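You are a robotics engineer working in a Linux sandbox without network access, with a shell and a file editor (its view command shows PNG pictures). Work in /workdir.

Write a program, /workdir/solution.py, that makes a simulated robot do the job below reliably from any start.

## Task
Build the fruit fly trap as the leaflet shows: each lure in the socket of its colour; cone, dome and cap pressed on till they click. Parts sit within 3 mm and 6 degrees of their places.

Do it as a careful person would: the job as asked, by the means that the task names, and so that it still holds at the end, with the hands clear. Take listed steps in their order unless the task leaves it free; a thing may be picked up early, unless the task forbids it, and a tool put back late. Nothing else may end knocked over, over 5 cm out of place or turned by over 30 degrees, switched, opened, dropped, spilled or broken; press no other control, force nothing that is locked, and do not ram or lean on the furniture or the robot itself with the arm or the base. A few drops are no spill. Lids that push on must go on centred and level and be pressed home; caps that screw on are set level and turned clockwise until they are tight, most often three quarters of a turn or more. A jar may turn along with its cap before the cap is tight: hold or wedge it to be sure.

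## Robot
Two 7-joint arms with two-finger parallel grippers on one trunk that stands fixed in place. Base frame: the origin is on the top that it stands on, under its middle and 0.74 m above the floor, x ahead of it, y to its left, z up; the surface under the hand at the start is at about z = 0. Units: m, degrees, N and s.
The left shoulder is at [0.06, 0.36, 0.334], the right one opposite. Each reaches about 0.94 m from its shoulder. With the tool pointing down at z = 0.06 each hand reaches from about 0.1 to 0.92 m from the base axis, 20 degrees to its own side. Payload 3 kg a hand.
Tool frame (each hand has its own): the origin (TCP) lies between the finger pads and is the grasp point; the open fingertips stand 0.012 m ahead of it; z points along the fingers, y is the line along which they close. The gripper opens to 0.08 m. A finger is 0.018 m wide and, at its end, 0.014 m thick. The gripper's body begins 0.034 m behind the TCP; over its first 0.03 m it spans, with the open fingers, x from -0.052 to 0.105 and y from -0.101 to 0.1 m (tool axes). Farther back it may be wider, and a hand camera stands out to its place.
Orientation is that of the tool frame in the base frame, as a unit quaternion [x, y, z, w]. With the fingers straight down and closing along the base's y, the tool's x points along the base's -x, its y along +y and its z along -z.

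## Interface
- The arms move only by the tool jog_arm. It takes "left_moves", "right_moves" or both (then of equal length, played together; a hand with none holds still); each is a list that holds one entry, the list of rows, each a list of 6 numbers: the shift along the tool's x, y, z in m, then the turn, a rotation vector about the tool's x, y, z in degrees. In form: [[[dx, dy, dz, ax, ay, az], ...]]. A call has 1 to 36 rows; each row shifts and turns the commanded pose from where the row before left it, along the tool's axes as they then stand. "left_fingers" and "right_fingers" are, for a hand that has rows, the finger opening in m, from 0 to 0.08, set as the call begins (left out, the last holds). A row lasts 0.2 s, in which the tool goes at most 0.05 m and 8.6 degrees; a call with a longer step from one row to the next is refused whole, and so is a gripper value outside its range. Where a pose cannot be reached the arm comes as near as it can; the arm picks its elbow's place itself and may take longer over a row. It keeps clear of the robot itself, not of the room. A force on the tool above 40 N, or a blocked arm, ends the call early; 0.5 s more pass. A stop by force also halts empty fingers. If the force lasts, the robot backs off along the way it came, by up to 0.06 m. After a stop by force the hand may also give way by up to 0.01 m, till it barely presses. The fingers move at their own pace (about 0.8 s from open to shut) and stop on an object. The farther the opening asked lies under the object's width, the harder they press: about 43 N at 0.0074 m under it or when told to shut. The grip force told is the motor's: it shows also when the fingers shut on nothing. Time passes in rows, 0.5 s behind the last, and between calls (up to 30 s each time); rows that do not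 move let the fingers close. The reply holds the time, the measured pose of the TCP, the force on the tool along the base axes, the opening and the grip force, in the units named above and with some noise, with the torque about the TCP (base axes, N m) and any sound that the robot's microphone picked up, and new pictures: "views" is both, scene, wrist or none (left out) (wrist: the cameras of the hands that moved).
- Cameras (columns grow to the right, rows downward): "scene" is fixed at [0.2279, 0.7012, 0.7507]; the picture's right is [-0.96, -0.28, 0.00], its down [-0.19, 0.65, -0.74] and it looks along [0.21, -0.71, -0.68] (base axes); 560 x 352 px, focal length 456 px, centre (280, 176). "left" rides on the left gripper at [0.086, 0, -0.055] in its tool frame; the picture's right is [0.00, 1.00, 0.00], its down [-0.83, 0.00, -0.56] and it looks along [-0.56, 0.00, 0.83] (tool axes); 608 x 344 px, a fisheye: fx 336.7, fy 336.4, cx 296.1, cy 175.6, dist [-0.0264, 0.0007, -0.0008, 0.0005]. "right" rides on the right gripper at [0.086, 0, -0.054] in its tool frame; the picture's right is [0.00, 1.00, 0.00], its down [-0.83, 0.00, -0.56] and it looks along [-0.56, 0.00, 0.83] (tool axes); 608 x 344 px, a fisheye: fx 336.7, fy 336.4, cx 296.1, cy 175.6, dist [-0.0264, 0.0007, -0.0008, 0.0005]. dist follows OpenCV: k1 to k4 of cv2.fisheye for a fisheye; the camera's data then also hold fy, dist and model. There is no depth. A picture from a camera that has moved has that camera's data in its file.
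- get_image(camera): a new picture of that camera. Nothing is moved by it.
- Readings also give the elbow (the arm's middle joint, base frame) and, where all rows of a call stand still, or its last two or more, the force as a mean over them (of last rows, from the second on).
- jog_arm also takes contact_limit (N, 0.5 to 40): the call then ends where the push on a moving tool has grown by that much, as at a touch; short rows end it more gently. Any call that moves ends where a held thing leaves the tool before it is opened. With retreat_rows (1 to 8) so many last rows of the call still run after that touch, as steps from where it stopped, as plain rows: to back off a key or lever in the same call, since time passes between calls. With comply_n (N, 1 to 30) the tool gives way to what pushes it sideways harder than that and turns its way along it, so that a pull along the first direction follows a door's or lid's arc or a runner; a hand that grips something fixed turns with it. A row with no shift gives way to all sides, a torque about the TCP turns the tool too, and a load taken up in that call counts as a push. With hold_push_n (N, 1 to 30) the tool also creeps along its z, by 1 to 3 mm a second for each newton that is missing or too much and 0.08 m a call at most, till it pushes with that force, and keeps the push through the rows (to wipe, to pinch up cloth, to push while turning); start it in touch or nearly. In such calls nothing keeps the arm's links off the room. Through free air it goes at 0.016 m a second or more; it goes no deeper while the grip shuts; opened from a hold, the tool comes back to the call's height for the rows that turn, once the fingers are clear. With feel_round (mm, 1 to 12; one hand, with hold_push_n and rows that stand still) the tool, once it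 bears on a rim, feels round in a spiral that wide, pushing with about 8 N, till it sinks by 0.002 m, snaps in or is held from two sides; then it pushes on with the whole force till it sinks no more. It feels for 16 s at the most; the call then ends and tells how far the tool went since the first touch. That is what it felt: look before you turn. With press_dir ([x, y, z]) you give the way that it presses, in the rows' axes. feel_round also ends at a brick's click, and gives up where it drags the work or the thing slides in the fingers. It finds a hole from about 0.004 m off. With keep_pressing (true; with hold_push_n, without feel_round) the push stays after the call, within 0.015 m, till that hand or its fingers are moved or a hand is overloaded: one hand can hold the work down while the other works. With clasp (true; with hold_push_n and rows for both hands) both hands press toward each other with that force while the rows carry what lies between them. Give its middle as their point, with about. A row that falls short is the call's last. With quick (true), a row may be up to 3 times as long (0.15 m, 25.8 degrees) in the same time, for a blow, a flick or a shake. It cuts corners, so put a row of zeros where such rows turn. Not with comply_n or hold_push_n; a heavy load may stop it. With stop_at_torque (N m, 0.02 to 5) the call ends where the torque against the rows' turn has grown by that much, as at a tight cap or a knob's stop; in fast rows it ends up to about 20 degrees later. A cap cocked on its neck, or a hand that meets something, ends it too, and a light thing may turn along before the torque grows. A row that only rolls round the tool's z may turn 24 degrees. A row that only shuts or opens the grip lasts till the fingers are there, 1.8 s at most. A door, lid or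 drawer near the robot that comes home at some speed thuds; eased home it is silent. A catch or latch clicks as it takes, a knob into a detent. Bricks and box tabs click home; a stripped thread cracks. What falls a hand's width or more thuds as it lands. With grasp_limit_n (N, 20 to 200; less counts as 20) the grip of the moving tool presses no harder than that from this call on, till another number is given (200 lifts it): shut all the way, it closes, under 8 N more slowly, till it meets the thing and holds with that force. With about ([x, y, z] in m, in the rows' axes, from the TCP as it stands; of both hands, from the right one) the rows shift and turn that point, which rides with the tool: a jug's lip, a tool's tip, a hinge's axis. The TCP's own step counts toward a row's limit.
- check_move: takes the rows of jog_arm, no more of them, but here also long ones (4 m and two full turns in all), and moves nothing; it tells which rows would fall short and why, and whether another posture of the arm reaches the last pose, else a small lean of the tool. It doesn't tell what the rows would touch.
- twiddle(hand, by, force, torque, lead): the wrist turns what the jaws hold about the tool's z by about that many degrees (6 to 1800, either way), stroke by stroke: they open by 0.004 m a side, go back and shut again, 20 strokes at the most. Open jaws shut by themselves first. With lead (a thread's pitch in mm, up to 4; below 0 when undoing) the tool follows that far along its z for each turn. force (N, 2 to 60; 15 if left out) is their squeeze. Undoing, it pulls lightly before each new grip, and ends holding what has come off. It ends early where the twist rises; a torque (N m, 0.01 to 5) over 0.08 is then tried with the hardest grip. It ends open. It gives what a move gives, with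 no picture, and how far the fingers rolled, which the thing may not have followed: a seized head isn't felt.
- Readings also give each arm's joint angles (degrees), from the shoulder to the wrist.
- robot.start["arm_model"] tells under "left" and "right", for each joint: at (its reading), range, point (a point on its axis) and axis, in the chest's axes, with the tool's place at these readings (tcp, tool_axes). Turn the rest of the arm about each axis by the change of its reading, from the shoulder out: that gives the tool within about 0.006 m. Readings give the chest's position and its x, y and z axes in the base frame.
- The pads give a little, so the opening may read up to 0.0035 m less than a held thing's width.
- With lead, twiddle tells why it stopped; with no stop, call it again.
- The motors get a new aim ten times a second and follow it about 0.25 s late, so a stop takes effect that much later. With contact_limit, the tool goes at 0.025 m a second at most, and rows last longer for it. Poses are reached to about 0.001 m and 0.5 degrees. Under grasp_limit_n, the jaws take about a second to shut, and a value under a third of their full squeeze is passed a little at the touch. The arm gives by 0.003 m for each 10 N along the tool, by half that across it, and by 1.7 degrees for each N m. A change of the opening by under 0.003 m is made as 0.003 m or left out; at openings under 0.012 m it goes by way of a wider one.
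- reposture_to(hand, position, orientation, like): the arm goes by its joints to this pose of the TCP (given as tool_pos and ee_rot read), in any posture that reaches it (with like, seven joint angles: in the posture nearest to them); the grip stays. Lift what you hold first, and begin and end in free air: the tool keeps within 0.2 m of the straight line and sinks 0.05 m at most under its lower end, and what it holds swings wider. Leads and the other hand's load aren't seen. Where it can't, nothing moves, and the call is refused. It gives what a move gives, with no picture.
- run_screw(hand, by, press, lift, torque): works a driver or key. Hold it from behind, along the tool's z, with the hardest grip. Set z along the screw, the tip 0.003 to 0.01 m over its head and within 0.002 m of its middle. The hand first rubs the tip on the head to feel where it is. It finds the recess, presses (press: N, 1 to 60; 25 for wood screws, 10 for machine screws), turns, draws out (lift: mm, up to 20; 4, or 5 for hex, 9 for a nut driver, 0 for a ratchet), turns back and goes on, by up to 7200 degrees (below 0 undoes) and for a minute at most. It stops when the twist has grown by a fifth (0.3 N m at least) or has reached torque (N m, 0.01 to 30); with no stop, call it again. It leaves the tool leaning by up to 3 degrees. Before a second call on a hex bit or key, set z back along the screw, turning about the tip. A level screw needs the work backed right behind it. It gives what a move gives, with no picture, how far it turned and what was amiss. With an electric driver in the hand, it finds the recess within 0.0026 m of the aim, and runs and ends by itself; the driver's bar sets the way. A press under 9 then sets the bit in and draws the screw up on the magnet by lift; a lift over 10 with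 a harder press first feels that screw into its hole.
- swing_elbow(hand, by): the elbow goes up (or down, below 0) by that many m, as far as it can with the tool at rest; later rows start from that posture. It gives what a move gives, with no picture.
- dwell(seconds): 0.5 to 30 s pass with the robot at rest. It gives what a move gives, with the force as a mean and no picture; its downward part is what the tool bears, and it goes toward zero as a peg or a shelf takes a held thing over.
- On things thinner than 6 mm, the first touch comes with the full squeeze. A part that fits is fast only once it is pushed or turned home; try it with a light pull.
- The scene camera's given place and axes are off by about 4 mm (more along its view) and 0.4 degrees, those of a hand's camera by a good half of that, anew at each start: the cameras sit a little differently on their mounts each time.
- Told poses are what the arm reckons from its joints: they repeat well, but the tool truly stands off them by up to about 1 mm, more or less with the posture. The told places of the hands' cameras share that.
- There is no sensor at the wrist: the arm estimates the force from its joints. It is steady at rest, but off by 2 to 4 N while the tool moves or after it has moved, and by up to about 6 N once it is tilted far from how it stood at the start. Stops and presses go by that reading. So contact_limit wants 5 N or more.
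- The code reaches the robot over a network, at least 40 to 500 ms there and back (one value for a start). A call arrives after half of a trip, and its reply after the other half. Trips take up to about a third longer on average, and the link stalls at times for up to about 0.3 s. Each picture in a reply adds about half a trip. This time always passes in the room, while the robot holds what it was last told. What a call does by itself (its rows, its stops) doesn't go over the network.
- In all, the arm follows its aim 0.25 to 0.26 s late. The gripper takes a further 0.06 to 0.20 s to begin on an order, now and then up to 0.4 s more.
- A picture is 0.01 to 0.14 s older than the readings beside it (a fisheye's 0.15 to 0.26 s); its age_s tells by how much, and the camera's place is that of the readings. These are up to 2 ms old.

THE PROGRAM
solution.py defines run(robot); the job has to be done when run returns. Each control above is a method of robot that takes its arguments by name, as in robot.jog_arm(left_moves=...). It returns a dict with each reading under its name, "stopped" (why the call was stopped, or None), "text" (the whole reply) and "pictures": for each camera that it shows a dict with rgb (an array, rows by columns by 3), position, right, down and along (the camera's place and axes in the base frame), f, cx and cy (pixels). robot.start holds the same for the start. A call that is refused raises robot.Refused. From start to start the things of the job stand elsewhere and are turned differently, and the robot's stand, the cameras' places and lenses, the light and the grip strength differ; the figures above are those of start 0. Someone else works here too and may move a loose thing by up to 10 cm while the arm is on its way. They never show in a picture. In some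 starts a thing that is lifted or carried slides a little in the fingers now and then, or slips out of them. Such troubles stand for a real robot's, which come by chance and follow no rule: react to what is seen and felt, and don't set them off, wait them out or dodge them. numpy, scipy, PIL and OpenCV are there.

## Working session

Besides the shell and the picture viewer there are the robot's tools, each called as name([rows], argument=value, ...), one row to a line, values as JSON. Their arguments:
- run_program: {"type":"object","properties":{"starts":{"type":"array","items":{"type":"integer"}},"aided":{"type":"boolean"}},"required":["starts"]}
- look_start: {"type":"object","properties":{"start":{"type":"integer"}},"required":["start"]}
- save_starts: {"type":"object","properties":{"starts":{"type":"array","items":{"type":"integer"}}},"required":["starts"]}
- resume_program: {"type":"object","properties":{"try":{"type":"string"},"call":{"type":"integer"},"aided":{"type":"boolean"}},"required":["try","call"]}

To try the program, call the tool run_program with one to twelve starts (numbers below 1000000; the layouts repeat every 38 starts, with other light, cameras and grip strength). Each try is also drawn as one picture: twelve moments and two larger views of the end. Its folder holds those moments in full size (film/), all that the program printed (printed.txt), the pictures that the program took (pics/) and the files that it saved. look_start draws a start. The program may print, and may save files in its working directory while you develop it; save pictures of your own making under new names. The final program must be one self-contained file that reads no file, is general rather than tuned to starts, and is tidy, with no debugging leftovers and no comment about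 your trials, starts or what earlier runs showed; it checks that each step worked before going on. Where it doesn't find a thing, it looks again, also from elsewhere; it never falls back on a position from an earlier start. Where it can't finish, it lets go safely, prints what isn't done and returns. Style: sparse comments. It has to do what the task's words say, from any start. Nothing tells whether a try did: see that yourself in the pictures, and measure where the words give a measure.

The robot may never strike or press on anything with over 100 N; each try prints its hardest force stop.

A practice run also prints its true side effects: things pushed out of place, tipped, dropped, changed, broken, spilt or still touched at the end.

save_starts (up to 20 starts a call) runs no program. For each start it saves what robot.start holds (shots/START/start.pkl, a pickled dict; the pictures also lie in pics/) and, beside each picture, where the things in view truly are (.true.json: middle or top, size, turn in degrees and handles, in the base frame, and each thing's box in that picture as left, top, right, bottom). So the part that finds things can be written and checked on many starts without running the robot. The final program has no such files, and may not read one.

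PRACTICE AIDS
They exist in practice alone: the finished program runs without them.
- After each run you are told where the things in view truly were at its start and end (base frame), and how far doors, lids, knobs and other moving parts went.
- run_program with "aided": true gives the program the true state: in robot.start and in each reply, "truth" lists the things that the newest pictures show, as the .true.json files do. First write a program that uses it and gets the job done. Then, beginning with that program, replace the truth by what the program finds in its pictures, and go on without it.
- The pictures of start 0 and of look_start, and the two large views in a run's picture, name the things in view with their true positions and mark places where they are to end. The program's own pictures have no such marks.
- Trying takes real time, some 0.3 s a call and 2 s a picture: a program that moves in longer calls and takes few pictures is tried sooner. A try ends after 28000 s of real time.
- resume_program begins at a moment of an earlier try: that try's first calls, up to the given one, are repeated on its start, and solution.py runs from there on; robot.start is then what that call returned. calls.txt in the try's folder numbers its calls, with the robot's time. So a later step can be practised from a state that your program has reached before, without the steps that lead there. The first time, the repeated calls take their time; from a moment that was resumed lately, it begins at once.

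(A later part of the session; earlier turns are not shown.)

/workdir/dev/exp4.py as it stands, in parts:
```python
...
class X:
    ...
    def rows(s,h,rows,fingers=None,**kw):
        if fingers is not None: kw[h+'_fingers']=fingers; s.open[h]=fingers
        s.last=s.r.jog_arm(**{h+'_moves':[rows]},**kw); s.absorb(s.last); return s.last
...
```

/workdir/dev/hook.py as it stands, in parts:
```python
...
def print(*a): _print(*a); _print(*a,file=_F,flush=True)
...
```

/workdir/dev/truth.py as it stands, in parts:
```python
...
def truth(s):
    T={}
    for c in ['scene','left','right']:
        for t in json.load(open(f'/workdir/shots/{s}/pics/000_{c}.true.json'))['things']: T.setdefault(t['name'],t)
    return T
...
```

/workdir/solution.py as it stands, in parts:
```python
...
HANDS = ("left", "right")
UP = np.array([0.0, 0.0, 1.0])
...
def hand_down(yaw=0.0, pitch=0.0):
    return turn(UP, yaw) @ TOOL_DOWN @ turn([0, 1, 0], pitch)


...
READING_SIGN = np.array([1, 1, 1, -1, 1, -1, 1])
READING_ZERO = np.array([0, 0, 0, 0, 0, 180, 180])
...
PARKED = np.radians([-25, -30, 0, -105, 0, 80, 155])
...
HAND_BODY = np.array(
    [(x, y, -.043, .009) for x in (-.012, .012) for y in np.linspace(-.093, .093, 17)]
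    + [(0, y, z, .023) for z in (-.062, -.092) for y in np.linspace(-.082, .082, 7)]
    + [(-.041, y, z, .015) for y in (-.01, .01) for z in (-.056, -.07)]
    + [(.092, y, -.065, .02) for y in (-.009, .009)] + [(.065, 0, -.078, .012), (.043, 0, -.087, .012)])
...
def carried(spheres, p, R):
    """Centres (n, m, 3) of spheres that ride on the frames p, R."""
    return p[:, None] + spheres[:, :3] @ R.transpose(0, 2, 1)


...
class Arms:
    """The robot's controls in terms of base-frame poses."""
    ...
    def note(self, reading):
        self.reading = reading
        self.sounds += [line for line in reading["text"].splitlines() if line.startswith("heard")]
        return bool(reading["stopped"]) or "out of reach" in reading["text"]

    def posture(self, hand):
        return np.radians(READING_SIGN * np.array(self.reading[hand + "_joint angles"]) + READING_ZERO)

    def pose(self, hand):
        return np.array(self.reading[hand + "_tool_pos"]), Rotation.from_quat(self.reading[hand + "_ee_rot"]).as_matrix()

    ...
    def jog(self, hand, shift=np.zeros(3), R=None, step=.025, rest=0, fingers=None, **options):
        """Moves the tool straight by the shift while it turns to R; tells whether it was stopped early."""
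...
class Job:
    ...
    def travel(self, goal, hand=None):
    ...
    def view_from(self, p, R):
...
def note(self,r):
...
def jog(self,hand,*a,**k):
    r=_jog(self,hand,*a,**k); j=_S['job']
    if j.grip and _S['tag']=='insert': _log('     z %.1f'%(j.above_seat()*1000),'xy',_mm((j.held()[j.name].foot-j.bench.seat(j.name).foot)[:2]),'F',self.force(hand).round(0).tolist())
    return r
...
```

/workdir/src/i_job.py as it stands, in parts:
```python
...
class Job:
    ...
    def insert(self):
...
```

View /tmp/m1.png

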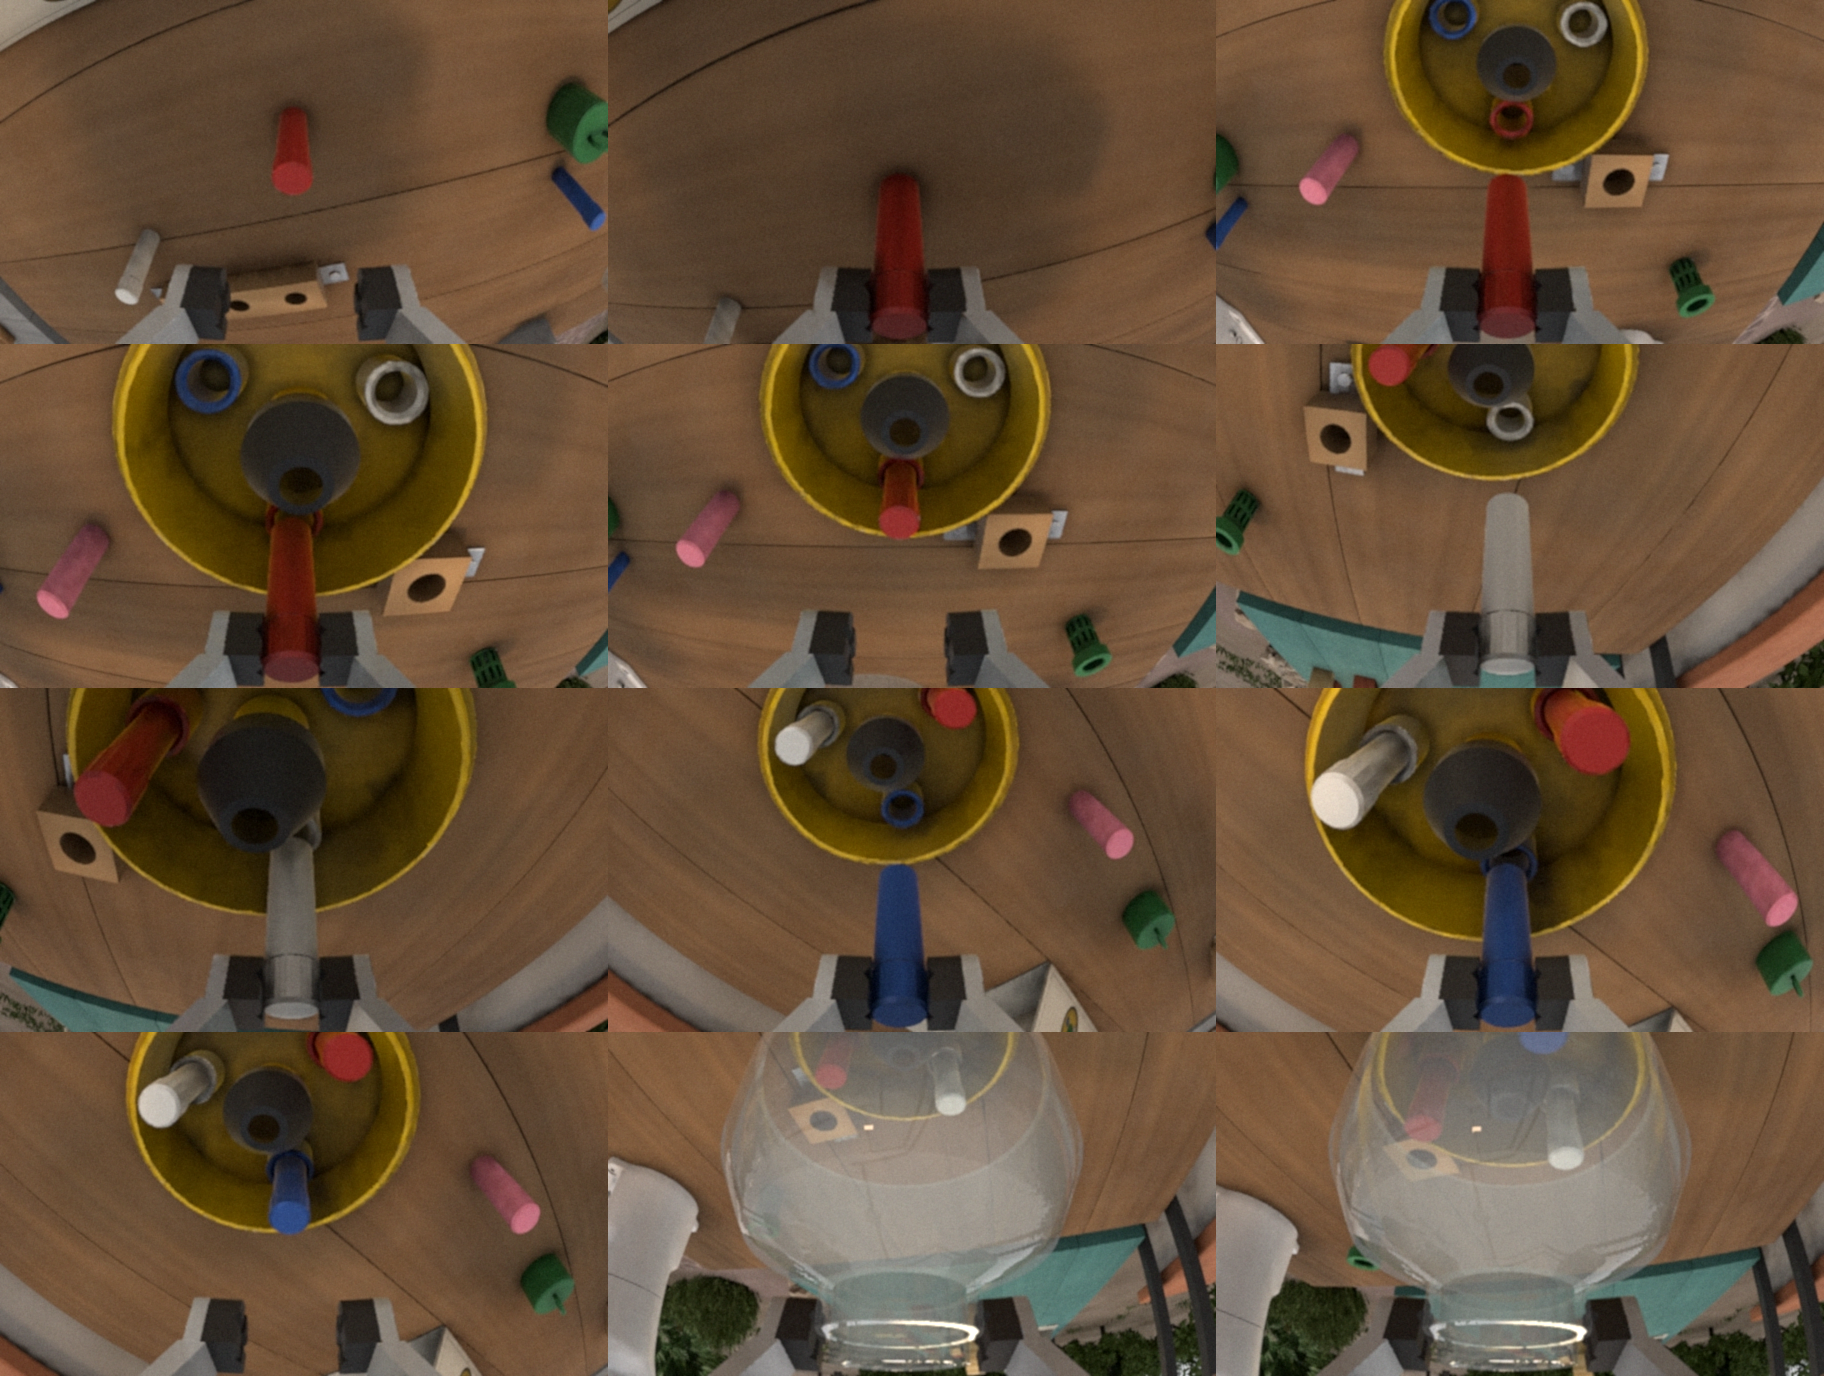

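```bash
cd /workdir && cut -c1-260 runs/009_start1/log.txt | head -60; echo ------; cut -c1-260 runs/011_start1/log.txt | head -30; echo -----; cut -c1-200 runs/011_start6/log.txt | tail -40; cat dev/truth.py; python -c "
import sys; sys.path.insert(0,'dev')
from truth import truth
for n,t in truth(1).items(): print(n,t)"
```

```text
------
[32 76] survey {'left': [1.4, -0.3, 1.7, -2.4, 3.2, -0.9], 'right': [2.4, 0.9, 1.2, 0.8, 0.1, 1.7]} boxes 12 missing [] 
[32 76] === pick cone left pitch -12 cost 7.3
[37 90]   confirm cone True 0.81 [0.2237 0.321  0.    ] err [-1.3, -1.0, 0.0] tilt 0/0.0
[41 100]   held w 36.7 [2.9, 0.7, 15.5] err [-1.8, -0.2, 0.0] tilt 0/0.0 | seen 0.45 [3.7, 0.7, 14.7] 0.0 err [-0.8, -0.2, 0.7] tilt 0/0.0
[45 111]    REFUSED hop left
[48 115]    REFUSED hop left
[50 117]    REFUSED hop left
[52 119]    REFUSED hop left
[54 122]    REFUSED hop left
[56 124]    REFUSED hop left
Trying again: the left arm found no way.
[58 127]    REFUSED hop left
[60 129]    REFUSED hop left
[62 132]    REFUSED hop left
[64 134]    REFUSED hop left
[67 138]    REFUSED hop left
[69 141]    REFUSED hop left
Trying again: the left arm found no way.
[71 143]    REFUSED hop left
[73 146]    REFUSED hop left
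[75 148]    REFUSED hop left
[77 152]    hop off [ 17.   0. -17.   2.  -6.  -0.   6.]
[78 152]    REFUSED hop left
[80 155]    REFUSED hop left
[82 157]    REFUSED hop left
Trying again: the left arm found no way.
[84 160]    REFUSED hop left
[86 162]    REFUSED hop left
[88 165]    REFUSED hop left
[90 167]    REFUSED hop left
-----
Trying again: the red lure did not go home.
[164 406]   held w 16.0 [37.1, 0.8, 50.4] err [-0.9, 7.4, 3.5] tilt 17/0.2 | seen 0.76 [48.8, 1.0, 47.3] -10.8 err [-1.2, 2.1, -1.4] tilt 17/10.8
[164 406]    seek bowl 1 0.72 [0.187 0.167 0.   ] [0. 0. 1.] err [-1.4, 0.8, 0.0] tilt 0/0.0 yaw -1.0
[164 406]   confirm bowl True 0.72 [0.1866 0.1668 0.    ] err [-1.4, 0.8, 0.0] tilt 0/0.0 yaw -1.0
[166 408]    TRUTH moved bowl [0.188, 0.166, 0.024] [0.186, 0.152, 0.024] 0
[166 408]    TRUTH moved cone [0.188, 0.166, 0.049] [0.186, 0.152, 0.049] 0
[167 411]   held w 15.7 [37.1, 0.8, 50.4] err [-1.0, 8.6, 3.8] tilt 21/0.4 | seen 0.52 [46.5, 0.7, 36.8] -11.6 err [-0.9, -0.5, 8.7] tilt 21/12.0
[167 411]    seek bowl 1 0.00 [0. 0. 0.] [0. 0. 1.] err [-186.0, -152.0, 0.0] tilt 0/0.0 yaw -167.0
[167 411]   confirm bowl False 0.21 [0.1866 0.1668 0.    ] err [0.6, 14.8, 0.0] tilt 0/0.0 yaw -1.0
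[167 411] search bowl
[172 423]    seek bowl 2 0.88 [0.186 0.152 0.   ] [0. 0. 1.] err [-0.3, 0.1, 0.0] tilt 0/0.0 yaw 0.7
[176 433]   held w 15.7 [37.1, 0.8, 50.4] err [-3.0, -7.1, 4.4] tilt 18/0.1 | seen 0.59 [50.0, 0.1, 44.3] -13.0 err [-0.2, -0.8, 1.0] tilt 18/13.0
[176 433]   confirm bowl True 0.68 [0.1867 0.1534 0.    ] err [0.7, 1.4, 0.0] tilt 0/0.0 yaw 2.1
[179 438]   held w 15.7 [37.1, 0.8, 50.4] err [-3.0, -5.8, 5.0] tilt 17/0.2 | seen 0.39 [44.4, 0.5, 43.3] -7.6 err [-0.4, -0.6, 6.2] tilt 17/7.8
[179 438]    seek bowl 1 0.00 [0. 0. 0.] [0. 0. 1.] err [-185.0, -154.0, 0.0] tilt 0/0.0 yaw -167.0
[179 438]   confirm bowl False 0.37 [0.1867 0.1534 0.    ] err [1.7, -0.6, 0.0] tilt 0/0.0 yaw 2.1
[179 438] search bowl
[184 450]    seek bowl 2 0.88 [0.185 0.155 0.   ] [0. 0. 1.] err [0.1, 0.6, 0.0] tilt 0/0.0 yaw 0.1
[188 457]   held w 15.7 [37.1, 0.8, 50.4] err [0.8, 6.7, 4.4] tilt 17/0.1 | seen 0.55 [48.0, 1.3, 45.3] -10.8 err [-1.2, 1.3, 1.6] tilt 17/10.8
[188 457]   confirm bowl True 0.69 [0.1841 0.155  0.    ] err [-0.9, 1.0, 0.0] tilt 0/0.0 yaw -0.4
[190 458]    TRUTH moved bowl [0.185, 0.154, 0.024] [0.182, 0.144, 0.024] 0
[190 458]    TRUTH moved cone [0.185, 0.154, 0.049] [0.182, 0.144, 0.049] 0
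[191 462]   held w 15.7 [37.1, 0.8, 50.4] err [1.7, 7.6, 5.8] tilt 18/0.1 | seen 0.56 [42.3, 1.0, 38.2] -7.8 err [-0.3, 0.8, 12.4] tilt 18/7.8
[191 462]    seek bowl 1 0.00 [0. 0. 0.] [0. 0. 1.] err [-182.0, -144.0, 0.0] tilt 0/0.0 yaw -167.0
[191 462]   confirm bowl False 0.35 [0.1841 0.155  0.    ] err [2.1, 11.0, 0.0] tilt 0/0.0 yaw -0.4
[191 462] search bowl
[196 472]    seek bowl 2 0.89 [0.182 0.144 0.   ] [0. 0. 1.] err [0.4, 0.4, 0.0] tilt 0/0.0 yaw -0.2
[200 479]   held w 15.7 [37.1, 0.8, 50.4] err [1.2, 7.5, 6.3] tilt 18/0.1 | seen 0.50 [48.0, 1.3, 44.6] -11.2 err [-0.8, 1.8, 4.0] tilt 18/11.3
[200 479]   confirm bowl True 0.64 [0.1816 0.144  0.    ] err [-0.4, -0.0, 0.0] tilt 0/0.0 yaw 0.7
[202 481]    TRUTH moved bowl [0.182, 0.144, 0.024] [0.176, 0.113, 0.024] 0
[202 481]    TRUTH moved cone [0.182, 0.144, 0.049] [0.176, 0.113, 0.049] 0
[203 484]   held w 15.7 [37.1, 0.8, 50.4] err [2.7, 14.0, 2.9] tilt 32/0.1 | seen 0.45 [56.8, 0.9, 32.7] -21.4 err [-1.2, -0.1, 3.4] tilt 32/21.4
[203 484]    seek bowl 1 0.00 [0. 0. 0.] [0. 0. 1.] err [-176.0, -111.0, 0.0] tilt 0/0.0 yaw -168.0
[203 484]   confirm bowl False 0.09 [0.1816 0.144  0.    ] err [5.6, 33.0, 0.0] tilt 0/0.0 yaw -0.3
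[203 484] search bowl
[208 494]    seek bowl 2 0.19 [0.546 0.253 0.   ] [0. 0. 1.] err [369.9, 141.9, 0.0] tilt 0/0.0 yaw 143.2
[210 503]    seek bowl 3 0.76 [0.177 0.113 0.   ] [0. 0. 1.] err [0.8, 1.7, 0.0] tilt 0/0.0 yaw -1.0
Trying again: the bowl does not stay in place.
Not done: the red lure could not be fitted.
[213 510] end cpu 77
import json,pickle,numpy as np
def truth(s):
    T={}
    for c in ['scene','left','right']:
        for t in json.load(open(f'/workdir/shots/{s}/pics/000_{c}.true.json'))['things']: T.setdefault(t['name'],t)
    return T
def start(s): return pickle.load(open(f'/workdir/shots/{s}/start.pkl','rb'))
trap bowl {'name': 'trap bowl', 'centre': [0.361, 0.201, 0.024], 'size': [0.136, 0.136, 0.048], 'yaw': -63.0, 'tilt': 0, 'foot_top_z': [0.0, 0.048], 'box': [252, 179, 286, 210]}
red lure {'name': 'red lure', 'centre': [0.168, 0.317, 0.032], 'size': [0.017, 0.017, 0.064], 'yaw': -38.0, 'tilt': 0, 'foot_top_z': [0.0, 0.064]}
white lure {'name': 'white lure', 'centre': [0.167, 0.611, 0.032], 'size': [0.017, 0.017, 0.064], 'yaw': 163.0, 'tilt': 0, 'foot_top_z': [0.0, 0.064], 'box': [232, 287, 238, 300]}
blue lure {'name': 'blue lure', 'centre': [0.434, 0.476, 0.032], 'size': [0.017, 0.017, 0.064], 'yaw': 9.0, 'tilt': 0, 'foot_top_z': [0.0, 0.064], 'box': [204, 221, 210, 233]}
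green wick cage {'name': 'green wick cage', 'centre': [0.305, -0.157, 0.027], 'size': [0.038, 0.038, 0.054], 'yaw': -112.0, 'tilt': 0, 'foot_top_z': [0.0, 0.054], 'box': [328, 143, 337, 156]}
pink wick {'name': 'pink wick', 'centre': [0.431, -0.019, 0.03], 'size': [0.02, 0.02, 0.06], 'yaw': 86.0, 'tilt': 0, 'foot_top_z': [0.0, 0.06], 'box': [287, 148, 292, 160]}
black entry cone {'name': 'black entry cone', 'centre': [0.225, 0.322, 0.015], 'size': [0.038, 0.038, 0.03], 'yaw': -131.0, 'tilt': 0, 'foot_top_z': [0.0, 0.03], 'box': [271, 229, 280, 239]}
clear dome {'name': 'clear dome', 'centre': [0.169, -0.023, 0.054], 'size': [0.134, 0.134, 0.108], 'yaw': -124.0, 'tilt': 0, 'foot_top_z': [0.0, 0.108]}
green hanger cap {'name': 'green hanger cap', 'centre': [0.349, 0.372, 0.028], 'size': [0.049, 0.049, 0.057], 'yaw': -129.0, 'tilt': 0, 'foot_top_z': [0.0, 0.057], 'box': [236, 216, 249, 231]}
leaflet {'name': 'leaflet', 'centre': [0.647, 0.444, 0.133], 'size': [0.42, 0.193, 0.265], 'yaw': -84.0, 'tilt': 0, 'foot_top_z': [0.0, 0.265], 'box': [111, 116, 215, 247]}cut: runs/009_start1/log.txt: No such file or directory
```

```bash
cd /workdir && ls runs/009_start1 runs/011_start1; cut -c1-220 runs/009_start1/printed.txt | sed -n 1,70p; echo; sed -n 40,60p runs/011_start1/calls.txt | cut -c1-400; cut -c1-200 runs/011_start6/log.txt | sed -n 1,60p
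```

```text
runs/009_start1:
calls.txt
film
film.png
pics
pics.pkl
printed.txt
solution.py

runs/011_start1:
calls.txt
film
film.png
log.txt
pics
pics.pkl
printed.txt
solution.py
[32 70] survey {'left': [1.5, -0.5, 1.9, -2.9, 2.7, -1.3], 'right': [2.5, 0.8, 1.2, 0.6, -0.1, 1.6]} boxes 12 missing [] 
[32 70] === pick cone right pitch 24 cost 1.3
[35 91]   confirm cone True 0.79 [0.2248 0.3228 0.    ] err [-0.2, 0.8, 0.0] tilt 0/0.0
[37 95]    .. ["right hand out of reach, approached as far as the arm can: row 7 (row 7: the arm would meet the robot's body; short by 0.004 m and 0.0 degrees)"]
[38 95]    TRUTH moved cone [0.225, 0.322, 0.015] [0.193, 0.334, 0.015] 0
Trying again: the fingers missed the cone.
[41 103] === pick cone right pitch 24 cost 1.5
[43 106]    seek cone 1 0.76 [0.193 0.336 0.   ] [0. 0. 1.] err [0.0, 1.9, 0.0] tilt 0/0.0
[43 106]   confirm cone True 0.25 [0.193  0.3359 0.    ] err [0.0, 1.9, 0.0] tilt 0/0.0
[43 106] === pick cone right pitch 36 cost 5.2
[46 112]   confirm cone True 0.74 [0.1926 0.3356 0.    ] err [-0.4, 1.6, 0.0] tilt 0/0.0
[48 115]    .. ["right hand out of reach, approached as far as the arm can: row 3 (row 3: the arm would meet the robot's body; short by 0.005 m and 0.0 degrees)"]
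[52 123]    .. ['right hand out of reach, approached as far as the arm can: row 5 (row 5: the arm is stretched; short by 0.008 m and 0.0 degrees)']
Trying again: the fingers missed the cone.
[52 123] === pick cone right pitch 36 cost 5.4
[54 127]   confirm cone True 0.76 [0.1922 0.3357 0.    ] err [-0.8, 1.7, 0.0] tilt 0/0.0
[56 130]    .. ["right hand out of reach, approached as far as the arm can: row 3 (row 3: the arm would meet the robot's body; short by 0.005 m and 0.0 degrees)"]
[60 138]    .. ['right hand out of reach, approached as far as the arm can: row 5 (row 5: the arm is stretched; short by 0.008 m and 0.0 degrees)']
Trying again: the fingers missed the cone.
[60 138] === pick cone right pitch 36 cost 5.7
[62 142]   confirm cone True 0.75 [0.1922 0.3356 0.    ] err [-0.8, 1.6, 0.0] tilt 0/0.0
[64 145]    .. ["right hand out of reach, approached as far as the arm can: row 2 (row 2: the arm would meet the robot's body; short by 0.003 m and 0.0 degrees)"]
[68 153]    .. ['right hand out of reach, approached as far as the arm can: row 5 (row 5: the arm is stretched; short by 0.008 m and 0.0 degrees)']
Trying again: the fingers missed the cone.
[68 153] === pick cone right pitch 36 cost 5.7
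[70 157]   confirm cone True 0.74 [0.1921 0.3356 0.    ] err [-0.9, 1.6, 0.0] tilt 0/0.0
[72 160]    .. ["right hand out of reach, approached as far as the arm can: row 3 (row 3: the arm would meet the robot's body; short by 0.004 m and 0.0 degrees)"]
Trying again: the fingers missed the cone.
[76 168] === pick cone right pitch 36 cost 5.8
[78 173]   confirm cone True 0.73 [0.192  0.3354 0.    ] err [-1.0, 1.4, 0.0] tilt 0/0.0
[80 176]    .. ["right hand out of reach, approached as far as the arm can: row 3 (row 3: the arm would meet the robot's body; short by 0.005 m and 0.0 degrees)"]
[84 184]    .. ['right hand out of reach, approached as far as the arm can: row 5 (row 5: the arm is stretched; short by 0.008 m and 0.0 degrees)']
Trying again: the fingers missed the cone.
[84 184] === pick cone right pitch 36 cost 5.8
[86 188]   confirm cone True 0.73 [0.1923 0.3354 0.    ] err [-0.7, 1.4, 0.0] tilt 0/0.0
[88 191]    .. ["right hand out of reach, approached as far as the arm can: row 3 (row 3: the arm would meet the robot's body; short by 0.005 m and 0.0 degrees)"]
Trying again: the fingers missed the cone.
[92 199] === pick cone right pitch 36 cost 5.6
[94 203]   confirm cone True 0.75 [0.1922 0.3355 0.    ] err [-0.8, 1.5, 0.0] tilt 0/0.0
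[96 206]    .. ["right hand out of reach, approached as far as the arm can: row 2 (row 2: the arm would meet the robot's body; short by 0.003 m and 0.0 degrees)"]
[100 214]    .. ['right hand out of reach, approached as far as the arm can: row 5 (row 5: the arm is stretched; short by 0.008 m and 0.0 degrees)']
Trying again: the fingers missed the cone.
[100 214] === pick cone right pitch 36 cost 5.7
[102 218]   confirm cone True 0.73 [0.1922 0.3357 0.    ] err [-0.8, 1.7, 0.0] tilt 0/0.0
[104 221]    .. ["right hand out of reach, approached as far as the arm can: row 3 (row 3: the arm would meet the robot's body; short by 0.005 m and 0.0 degrees)"]
[108 229]    .. ['right hand out of reach, approached as far as the arm can: row 5 (row 5: the arm is stretched; short by 0.008 m and 0.0 degrees)']
Trying again: the fingers missed the cone.
[108 229] === pick cone right pitch 36 cost 5.7
[110 233]   confirm cone True 0.76 [0.1924 0.3356 0.    ] err [-0.6, 1.6, 0.0] tilt 0/0.0
[112 236]    .. ["right hand out of reach, approached as far as the arm can: row 3 (row 3: the arm would meet the robot's body; short by 0.005 m and 0.0 degrees)"]
Trying again: the fingers missed the cone.
[116 244] === pick cone right pitch 36 cost 5.5
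[118 248]   confirm cone True 0.74 [0.1923 0.3358 0.    ] err [-0.7, 1.8, 0.0] tilt 0/0.0
[120 251]    .. ["right hand out of reach, approached as far as the arm can: row 2 (row 2: the arm would meet the robot's body; short by 0.003 m and 0.0 degrees)"]
Trying again: the fingers missed the cone.
Not done: the cone could not be fitted.
[126 265] end cpu 31

40 99.1 s jog_arm
41 100.5 s jog_arm
42 102.8 s jog_arm
43 109.0 s reposture_to
44 110.7 s reposture_to
45 113.1 s jog_arm
46 114.6 s reposture_to
47 117.0 s jog_arm
48 119.4 s jog_arm
49 121.9 s jog_arm
50 124.4 s jog_arm
51 126.8 s jog_arm
52 129.2 s jog_arm
53 131.7 s jog_arm
54 134.1 s jog_arm
55 136.6 s jog_arm
56 138.2 s reposture_to
57 140.6 s jog_arm
58 143.1 s jog_arm
59 145.5 s jog_arm
60 147.9 s jog_arm
[32 101] survey {'left': [0.8, 3.4, 0.9, -2.0, 2.6, -1.8], 'right': [-0.6, -2.8, 5.4, -0.5, 2.9, -1.2]} boxes 14 missing [] 
[32 101] === pick cone left pitch 12 cost 0.3
[35 126]   confirm cone True 0.77 [0.3678 0.4285 0.    ] err [-0.2, -0.5, 0.0] tilt 0/0.0
[39 134]   held w 36.4 [-3.2, 0.1, 14.6] err [-0.3, -0.6, 0.0] tilt 0/0.0 | seen 0.48 [-3.9, 0.3, 15.3] 0.5 err [0.1, -0.4, -0.8] tilt 0/0.5
[42 140]   held w 36.1 [-3.2, 0.1, 14.6] err [-0.7, 0.1, 0.4] tilt 0/0.2 | seen 0.50 [-2.9, 0.3, 13.9] 2.2 err [-1.2, 0.7, 1.2] tilt 0/2.0
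[42 140]   confirm bowl True 0.85 [ 0.1835  0.1429 -0.    ] err [-0.5, -0.1, -0.0] tilt 0/0.0 yaw 0.6
[45 144]   held w 36.1 [-3.2, 0.1, 14.6] err [-1.0, -0.4, 0.4] tilt 0/0.5 | seen 0.49 [-1.3, 0.2, 12.1] 0.7 err [-2.1, 0.7, 3.3] tilt 0/0.6
[45 144]   confirm bowl True 0.81 [ 0.1837  0.1427 -0.    ] err [-0.3, -0.3, -0.0] tilt 0/0.0 yaw 0.7
[47 147]    .. ['stopped in row 4']
[47 147]      z 9.2 xy [0.4, -0.4] F [-1.0, 1.0, -1.0]
[48 150]    .. ['the left tool went since the first touch: [-0.0005, 0.0003, -0.009]', 'heard: snap', 'stopped in row 2 (left hand): it sank and bears again, or is held from two sides; the commanded p
[48 150]      z -0.3 xy [0.1, -0.3] F [-1.0, 1.0, 4.0]
[49 152]      z 0.8 xy [0.1, 0.0] F [-1.0, 0.0, -2.0]
[52 156]   confirm bowl True 0.87 [ 0.1837  0.1427 -0.    ] err [-0.3, -0.3, -0.0] tilt 0/0.0 yaw 0.4
[52 156]   done cone [([0.184, 0.143, 0.049], 0, [0.034, 0.064]), ([0.184, 0.143, 0.024], 0, [0.0, 0.048])]
[52 156] === pick red lure right pitch -36 cost 1.9
[57 169]   confirm red lure True 0.80 [0.1668 0.2828 0.    ] err [-1.2, 0.8, 0.0] tilt 0/0.0
[61 177]   held w 16.2 [37.1, 0.8, 50.4] err [-1.0, 0.2, 0.0] tilt 0/0.0 | seen 0.83 [35.7, 0.9, 53.5] 2.7 err [-2.4, 0.9, -1.7] tilt 0/2.7
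[65 185]   held w 16.2 [37.1, 0.8, 50.4] err [-0.9, -1.1, -0.3] tilt 0/0.1 | seen 0.69 [36.2, 0.8, 53.1] 1.1 err [-2.4, -1.9, -1.9] tilt 0/1.2
[65 185]   confirm bowl True 0.80 [ 0.1857  0.1436 -0.    ] err [1.7, 0.6, -0.0] tilt 0/0.0 yaw -3.2
[68 189]   held w 16.2 [37.1, 0.8, 50.4] err [0.1, -1.5, -0.4] tilt 0/0.4 | seen 0.71 [36.0, 0.1, 53.4] 0.9 err [-2.0, -2.0, -2.2] tilt 0/0.6
[68 189]    seek bowl 1 0.00 [0. 0. 0.] [0. 0. 1.] err [-184.0, -143.0, 0.0] tilt 0/0.0 yaw -168.0
[68 189]   confirm bowl True 0.49 [ 0.1896  0.1482 -0.    ] err [5.6, 5.2, -0.0] tilt 0/0.0 yaw -4.4
[70 192]    .. ['stopped in row 4']
[70 192]      z 20.0 xy [-0.3, 0.6] F [-0.0, 1.0, 0.0]
[71 192]    TRUTH moved bowl [0.184, 0.143, 0.024] [0.185, 0.153, 0.024] 0
[71 192]    TRUTH moved cone [0.184, 0.143, 0.049] [0.185, 0.153, 0.049] 0
[71 209]    .. ['the right tool went since the first touch: [-0.0028, -0.0048, -0.0002]']
[71 209]      z 19.7 xy [-2.8, -4.1] F [1.0, 1.0, 7.0]
[72 211]      z 81.5 xy [-4.3, -4.5] F [2.0, 1.0, -1.0]
Trying again: the red lure did not go home.
[75 218]   held w 16.0 [37.1, 0.8, 50.4] err [-1.3, 2.0, 2.3] tilt 2/0.3 | seen 0.85 [38.8, 1.1, 53.3] 0.3 err [-1.6, 2.1, -1.0] tilt 2/0.4
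[75 218]   confirm bowl True 0.66 [ 0.1844  0.1525 -0.    ] err [-0.6, -0.5, -0.0] tilt 0/0.0 yaw -0.9
[78 222]   held w 16.0 [37.1, 0.8, 50.4] err [-1.3, 1.8, 1.8] tilt 1/0.3 | seen 0.57 [44.0, 0.9, 49.7] -5.4 err [-1.5, -1.2, -1.8] tilt 1/5.0
[78 222]   confirm bowl True 0.62 [ 0.1832  0.1537 -0.    ] err [-1.8, 0.7, -0.0] tilt 0/0.0 yaw -1.0
[80 227]    .. ['stopped in row 1']
[80 227]      z 3.0 xy [-0.6, -0.3] F [0.0, 2.0, 1.0]
[81 229]      z 84.3 xy [-0.7, -0.4] F [-0.0, 1.0, -1.0]
Trying again: the red lure did not go home.
[82 231]    hop off [ 13.  -0. -14.  -0.  -1.  -1.   1.]
[85 238]   held w 16.0 [37.1, 0.8, 50.4] err [-0.7, -0.4, 5.0] tilt 0/0.2 | seen 0.85 [38.0, 0.7, 57.0] 1.3 err [-1.8, 1.7, -0.9] tilt 0/1.5
[85 238]   confirm bowl True 0.66 [ 0.184  0.151 -0.   ] err [0.0, -1.0, -0.0] tilt 0/0.0 yaw -0.6
[88 243]   held w 16.0 [37.1, 0.8, 50.4] err [-0.8, -0.3, 5.0] tilt 1/0.2 | seen 0.44 [36.5, 0.5, 51.0] 0.2 err [-0.9, 0.5, 4.9] tilt 1/0.1
[88 243]    seek bowl 1 0.44 [0.181 0.15  0.   ] [0. 0. 1.] err [-2.6, -2.3, 0.0] tilt 0/0.0 yaw -1.2
[88 243]   confirm bowl True 0.16 [ 0.1823  0.1523 -0.    ] err [-1.7, 0.3, -0.0] tilt 0/0.0 yaw -4.0
[90 247]    .. ['stopped in row 9']
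[90 247]      z 5.3 xy [0.7, 0.1] F [-0.0, 2.0, 1.0]
[91 249]      z 84.3 xy [0.9, 0.0] F [-1.0, 2.0, -1.0]
Trying again: the red lure did not go home.
[94 255]   held w 16.0 [37.1, 0.8, 50.4] err [0.4, -1.2, 4.9] tilt 2/0.0 | seen 0.68 [40.0, -0.2, 55.2] -0.9 err [-0.8, -0.8, -0.6] tilt 2/0.9
[94 255]   confirm bowl True 0.80 [ 0.184  0.153 -0.   ] err [1.0, 1.0, -0.0] tilt 0/0.0 yaw -3.5
[97 259]   held w 16.0 [37.1, 0.8, 50.4] err [0.2, -0.7, 5.1] tilt 2/0.0 | seen 0.63 [38.2, -0.1, 56.6] 0.5 err [-2.3, -1.1, -0.5] tilt 2/0.4
[97 259]    seek bowl 1 0.00 [0. 0. 0.] [0. 0. 1.] err [-183.0, -152.0, 0.0] tilt 0/0.0 yaw -167.0
[97 259]   confirm bowl True 0.53 [ 0.1847  0.1553 -0.    ] err [1.7, 3.3, -0.0] tilt 0/0.0 yaw -2.9
[99 262]    .. ['stopped in row 2']
[99 262]      z 24.9 xy [0.0, -0.2] F [1.0, 1.0, -1.0]
[100 267]    .. ['the right tool went since the first touch: [0.0002, -0.0013, -0.0201]', 'stopped in row 2 (right hand): it sank and bears again, or is held from two sides; the commanded pose is now 
[100 267]      z 5.0 xy [0.3, -2.0] F [1.0, 1.0, 4.0]
[101 270]      z 84.1 xy [0.7, -2.0] F [1.0, 1.0, -2.0]
Trying again: the red lure did not go home.
```

```bash
cd /workdir && cat > dev/exp7.py <<'EOF'


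def run(robot):
    arms=Arms(robot); h='left'
    print(np.degrees(arms.posture(h)).round(), arms.pose(h)[0], arms.reading['left_elbow'])
    def tryhop(p,R,like=None):
        try:
            kw={} if like is None else dict(like=((np.degrees(like) - READING_ZERO) * READING_SIGN).tolist())
            r=robot.reposture_to(hand=h,position=list(map(float,p)),orientation=Rotation.from_matrix(R).as_quat().tolist(),**kw); arms.note(r)
            print('OK',p,np.degrees(arms.posture(h)).round(),r['stopped'],r['time'])
        except robot.Refused as e: print('REF',p,e)
    p,R=arms.pose(h); q=arms.posture(h)
    tryhop(np.array([.361,.201,.1]),hand_down(0,-12),q)
    tryhop(p+[.03,0,0],R,q)
    tryhop(p+[0,0,.03],R,q)
    for d in ([.05,0,0],[0,0,.1],[.1,-.1,0]):
        r=robot.check_move(left_moves=[[list(np.array(d)@arms.pose(h)[1])+[0,0,0]]]); print(d,{k:v for k,v in r.items() if k!='pictures'})
    arms.jog(h,np.array([.04,-.02,0])); print(arms.reading['text'])
    tryhop(np.array([.361,.201,.1]),hand_down(0,-12),q)
EOF
cat src/*.py dev/exp7.py > solution.py; sed -n 1,5p runs/011_start1/calls.txt; grep -n "def hop" -A14 runs/011_start1/solution.py | head -5
```

```text
1 0.9 s jog_arm
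2 2.4 s jog_arm
3 5.4 s reposture_to
4 8.7 s reposture_to
5 9.9 s jog_arm
1043:    def hop(self, hand, q):
1044-        """Goes to the posture by the joints; tells whether it got there."""
1045-        (p,), (R,) = tool_pose(hand, q)
1046-        try:
1047-            stopped = self.note(self.robot.reposture_to(
```

resume_program(try="011_start1", call=44, aided=true)

```text
start 1: the program ran to its end; ended at 117 s after 8 calls; force stops 0; side effects: trap nozzle is still touched; picture: runs/012_start1/film.png
truly, at the start (base frame, m): trap bowl middle [0.361, 0.201, 0.024], turned -63.0 degrees; red lure middle [0.168, 0.317, 0.032], turned -38.0 degrees; white lure middle [0.167, 0.611, 0.032], turned 163.0 degrees; blue lure middle [0.434, 0.476, 0.032], turned 9.0 degrees; green wick cage middle [0.305, -0.157, 0.027], turned -112.0 degrees; pink wick middle [0.431, -0.019, 0.03], turned 86.0 degrees; black entry cone middle [0.225, 0.322, 0.015], turned -131.0 degrees; clear dome middle [0.169, -0.023, 0.054], turned -124.0 degrees; green hanger cap middle [0.349, 0.372, 0.028], turned -129.0 degrees; leaflet middle [0.647, 0.444, 0.133], turned -84.0 degrees
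truly, at the end (base frame, m): trap bowl middle [0.361, 0.201, 0.024], turned -63.0 degrees; red lure middle [0.168, 0.317, 0.032], turned -38.0 degrees; white lure middle [0.167, 0.611, 0.032], turned 163.0 degrees; blue lure middle [0.434, 0.476, 0.032], turned 9.0 degrees; green wick cage middle [0.305, -0.157, 0.027], turned -112.0 degrees; pink wick middle [0.431, -0.019, 0.03], turned 86.0 degrees; black entry cone middle [0.218, 0.169, 0.137], turned -149.0 degrees; clear dome middle [0.169, -0.023, 0.054], turned -124.0 degrees; green hanger cap middle [0.349, 0.372, 0.028], turned -129.0 degrees
.169, -0.023, 0.054], 'size': [0.134, 0.134, 0.108], 'yaw': -124.0, 'tilt': 0, 'foot_top_z': [0.0, 0.108]}, {'name': 'green hanger cap', 'centre': [0.349, 0.372, 0.028], 'size': [0.049, 0.049, 0.057], 'yaw': -129.0, 'tilt': 0, 'foot_top_z': [0.0, 0.057]}]}
[0.1, -0.1, 0] {'stopped': None, 'text': 'every row is in reach', 'every row is in reach': '', 'truth': [{'name': 'trap bowl', 'centre': [0.361, 0.201, 0.024], 'size': [0.136, 0.136, 0.048], 'yaw': -63.0, 'tilt': 0, 'foot_top_z': [0.0, 0.048]}, {'name': 'red lure', 'centre': [0.168, 0.317, 0.032], 'size': [0.017, 0.017, 0.064], 'yaw': -38.0, 'tilt': 0, 'foot_top_z': [0.0, 0.064]}, {'name': 'white lure', 'centre': [0.167, 0.611, 0.032], 'size': [0.017, 0.017, 0.064], 'yaw': 163.0, 'tilt': 0, 'foot_top_z': [0.0, 0.064]}, {'name': 'blue lure', 'centre': [0.434, 0.476, 0.032], 'size': [0.017, 0.017, 0.064], 'yaw': 9.0, 'tilt': 0, 'foot_top_z': [0.0, 0.064]}, {'name': 'green wick cage', 'centre': [0.305, -0.157, 0.027], 'size': [0.038, 0.038, 0.054], 'yaw': -112.0, 'tilt': 0, 'foot_top_z': [0.0, 0.054]}, {'name': 'pink wick', 'centre': [0.431, -0.019, 0.03], 'size': [0.02, 0.02, 0.06], 'yaw': 86.0, 'tilt': 0, 'foot_top_z':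 [0.0, 0.06]}, {'name': 'black entry cone', 'centre': [0.178, 0.19, 0.136], 'size': [0.038, 0.038, 0.03], 'yaw': -149.0, 'tilt': 16, 'foot_top_z': [0.115, 0.158]}, {'name': 'clear dome', 'centre': [0.169, -0.023, 0.054], 'size': [0.134, 0.134, 0.108], 'yaw': -124.0, 'tilt': 0, 'foot_top_z': [0.0, 0.108]}, {'name': 'green hanger cap', 'centre': [0.349, 0.372, 0.028], 'size': [0.049, 0.049, 0.057], 'yaw': -129.0, 'tilt': 0, 'foot_top_z': [0.0, 0.057]}]}
time: 116.1
left_tool_pos: [0.2175, 0.1701, 0.1373]
left_ee_rot: [0.977, -0.155, -0.087, 0.119]
left_ft_force: [0.9, 1.0, -0.4]
left_ft_torque: [-0.24, 0.2, -0.01]
left_grip_width: 0.0367
left_finger_force: 30.3
left_joint angles: [52.8, 4.2, -26.6, 155.1, -144.3, -31.8, -24.1]
left_elbow: [0.1479, 0.305, 0.6441]
right_tool_pos: [0.3943, -0.5157, 0.6294]
right_ee_rot: [0.001, 0.999, -0.019, 0.038]
right_ft_force: [0.0, -0.4, -0.2]
right_ft_torque: [0.11, -0.09, 0.05]
right_grip_width: 0.08
right_finger_force: 0.2
right_joint angles: [-24.5, -29.9, -0.3, 104.9, -0.3, 100.1, -24.7]
right_elbow: [-0.019, -0.3249, 0.6491]
left joints allow a turn about the tool's z of: [180.0, -140.0]
chest position: [0.0001, -0.0001, 0.334]
chest axes: [[1.0, 0.0, 0.0], [0.0, 1.0, 0.0], [0.0, 0.0, 1.0]]
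REF [0.361 0.201 0.1  ] it found no way there; nothing moved
```

```bash
cd /workdir && cut -c1-260 runs/012_start1/printed.txt | head -14; ls src dev | head -70
```

```text
[  60.    5.  -38. -166. -132.  205.  137.] [0.1773 0.1906 0.1069] [0.1501, 0.3061, 0.643]
REF [0.361 0.201 0.1  ] it found no way there; nothing moved
OK [0.2073 0.1906 0.1069] [  58.    8.  -38. -161. -132.  208.  136.] None 112.2
OK [0.1773 0.1906 0.1369] [  53.   -2.  -27. -163. -147.  208.  158.] None 113.8
[0.05, 0, 0] {'stopped': None, 'text': 'every row is in reach', 'every row is in reach': '', 'truth': [{'name': 'trap bowl', 'centre': [0.361, 0.201, 0.024], 'size': [0.136, 0.136, 0.048], 'yaw': -63.0, 'tilt': 0, 'foot_top_z': [0.0, 0.048]}, {'name': 'red lur
[0, 0, 0.1] {'stopped': None, 'text': 'left hand would fall short: row 1 (row 1: joint 5, 6 at its end (1 is at the shoulder); short by 0.063 m and 0.0 degrees; no clear posture reaches the last pose from here; it does with the tool turned by [14.0, -5.0, -2.0
[0.1, -0.1, 0] {'stopped': None, 'text': 'every row is in reach', 'every row is in reach': '', 'truth': [{'name': 'trap bowl', 'centre': [0.361, 0.201, 0.024], 'size': [0.136, 0.136, 0.048], 'yaw': -63.0, 'tilt': 0, 'foot_top_z': [0.0, 0.048]}, {'name': 'red l
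time: 116.1
left_tool_pos: [0.2175, 0.1701, 0.1373]
left_ee_rot: [0.977, -0.155, -0.087, 0.119]
left_ft_force: [0.9, 1.0, -0.4]
left_ft_torque: [-0.24, 0.2, -0.01]
left_grip_width: 0.0367
left_finger_force: 30.3
dev:
base.py
cam.py
col.py
col2.py
cover.py
data.py
exp1.py
exp2.py
exp3.py
exp4.py
exp5.py
exp6.py
exp7.py
hook.py
kin.py
lib.py
load.py
mont.py
plot.py
pm.py
shape.py
sv.py
t.py
t2.py
t3.py
t4.py
t5.py
t6.py
t7.py
tab2.py
tplan.py
truth.py
tsurvey.py

src:
a_head.py
b_arm.py
c_world.py
d_plan.py
d_tgrasp.py
e_view.py
f_fit.py
g_arms.py
h_bench.py
i_job.py
```

```bash
cd /workdir && cat > dev/exp8.py <<'EOF'


import pickle
def run(robot):
    job=Job(robot); arms=job.arms; job.bench.boxes=[]; rng=np.random.default_rng(1); out=[]
    for hand in HANDS: arms.jog(hand, max(0,.4-arms.pose(hand)[0][2])*UP, step=.04)
    job.travel(PARKED,'left'); job.hand='right'
    def rows_to(poses):
        p,R=arms.pose('right'); rows=[]
        for p2,R2 in poses:
            rows.append(list((p2-p)@R)+list(np.degrees(Rotation.from_matrix(R.T@R2).as_rotvec()))); p,R=p2,R2
        return rows
    for base,stand,angs,n in (((.06,.36),(.3,.15,.25),(-110,10),170),((.06,-.36),(.33,-.36,.25),(-100,100),130),((0,0),(.3,0,.25),(-70,70),70)):
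      for yaw0 in (0,90,-90):
        job.view_from(np.array(stand),hand_down(yaw0,0)); arms.jog('right',rest=4,fingers=.04)
        for i in range(n//3):
            a=np.radians(rng.uniform(*angs)); d=np.array([np.cos(a),np.sin(a),0]); R=hand_down(yaw0+rng.uniform(-45,45),rng.choice([0,0,rng.uniform(-50,50)]))
            z=rng.choice([.02,.06,rng.uniform(.05,.3)])
            X=carried(HAND_BODY,np.zeros((1,3)),R[None])[0]
            r=max(.07,(-(X@d)+HAND_BODY[:,3]).max()+rng.uniform(.06,.125))
            p=np.array([*base,z])+r*d
            try: t=robot.check_move(right_moves=[rows_to([(p+.08*d,R),(p,R)])])['text']
            except robot.Refused as e: t='REF '+str(e)
            out.append((base,p,R,t,arms.posture('right')))
    pickle.dump(out,open('probe.pkl','wb'))
EOF
cat src/*.py dev/exp8.py > solution.py
```

```text
(no output)
```

run_program(starts=[8])

```text
start 8: the program crashed; ended at 11 s after 5 calls; force stops 0; side effects: none; picture: runs/013_start8/film.png
truly, at the start (base frame, m): trap bowl middle [0.463, -0.235, 0.024], turned 85.0 degrees; red lure middle [0.428, 0.253, 0.032], turned 162.0 degrees; white lure middle [0.362, 0.391, 0.032], turned -61.0 degrees; blue lure middle [0.333, 0.05, 0.032], turned -122.0 degrees; green wick cage middle [0.253, -0.406, 0.027], turned -79.0 degrees; pink wick middle [0.394, -0.108, 0.03], turned -84.0 degrees; clear dome middle [0.107, -0.199, 0.054], turned -41.0 degrees; green hanger cap middle [0.391, 0.049, 0.028], turned -88.0 degrees; leaflet middle [0.621, 0.225, 0.133], turned -97.0 degrees
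truly, at the end (base frame, m): trap bowl middle [0.463, -0.235, 0.024], turned 85.0 degrees; red lure middle [0.428, 0.253, 0.032], turned 162.0 degrees; white lure middle [0.362, 0.391, 0.032], turned -61.0 degrees; blue lure middle [0.333, 0.05, 0.032], turned -122.0 degrees; green wick cage middle [0.253, -0.406, 0.027], turned -79.0 degrees; pink wick middle [0.394, -0.108, 0.03], turned -84.0 degrees; black entry cone middle [0.254, 0.147, 0.015], turned -64.0 degrees; clear dome middle [0.107, -0.199, 0.054], turned -41.0 degrees; green hanger cap middle [0.391, 0.049, 0.028], turned -88.0 degrees; leaflet middle [0.621, 0.225, 0.133], turned -97.0 degrees
Traceback (most recent call last):
  File "solution.py", line 1451, in run
    job.view_from(np.array(stand),hand_down(yaw0,0)); arms.jog('right',rest=4,fingers=.04)
    ~~~~~~~~~~~~~^^^^^^^^^^^^^^^^^^^^^^^^^^^^^^^^^^^
  File "solution.py", line 1235, in view_from
    return [self.arms.look(self.hand)]
            ~~~~~~~~~~~~~~^^^^^^^^^^^
  File "solution.py", line 1068, in look
    return View(self.reading["pictures"][hand], self.mounts[hand], spheres,
  File "solution.py", line 682, in __init__
    self.depth = np.full(self.rgb.shape[:2], 9, np.float32)
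                         ^^^^^^^^
AttributeError: 'View' object has no attribute 'rgb'
```

```bash
cd /workdir && sed -i 's/np.full(self.rgb.shape\[:2\], 9/np.full(rgb.shape[:2], 9/' src/e_view.py && cat src/*.py dev/exp8.py > solution.py
```

```text
(no output)
```

run_program(starts=[8], aided=true)

```text
start 8: the program ran to its end; ended at 98 s after 398 calls; force stops 0; side effects: none; picture: runs/014_start8/film.png
truly, at the start (base frame, m): trap bowl middle [0.463, -0.235, 0.024], turned 85.0 degrees; red lure middle [0.428, 0.253, 0.032], turned 162.0 degrees; white lure middle [0.362, 0.391, 0.032], turned -61.0 degrees; blue lure middle [0.333, 0.05, 0.032], turned -122.0 degrees; green wick cage middle [0.253, -0.406, 0.027], turned -79.0 degrees; pink wick middle [0.394, -0.108, 0.03], turned -84.0 degrees; clear dome middle [0.107, -0.199, 0.054], turned -41.0 degrees; green hanger cap middle [0.391, 0.049, 0.028], turned -88.0 degrees; leaflet middle [0.621, 0.225, 0.133], turned -97.0 degrees
truly, at the end (base frame, m): trap bowl middle [0.463, -0.235, 0.024], turned 85.0 degrees; red lure middle [0.428, 0.253, 0.032], turned 162.0 degrees; white lure middle [0.362, 0.391, 0.032], turned -61.0 degrees; blue lure middle [0.333, 0.05, 0.032], turned -122.0 degrees; green wick cage middle [0.253, -0.406, 0.027], turned -79.0 degrees; pink wick middle [0.394, -0.108, 0.03], turned -84.0 degrees; black entry cone middle [0.254, 0.147, 0.015], turned -64.0 degrees; clear dome middle [0.107, -0.199, 0.054], turned -41.0 degrees; green hanger cap middle [0.391, 0.049, 0.028], turned -88.0 degrees; leaflet middle [0.621, 0.225, 0.133], turned -97.0 degrees
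```

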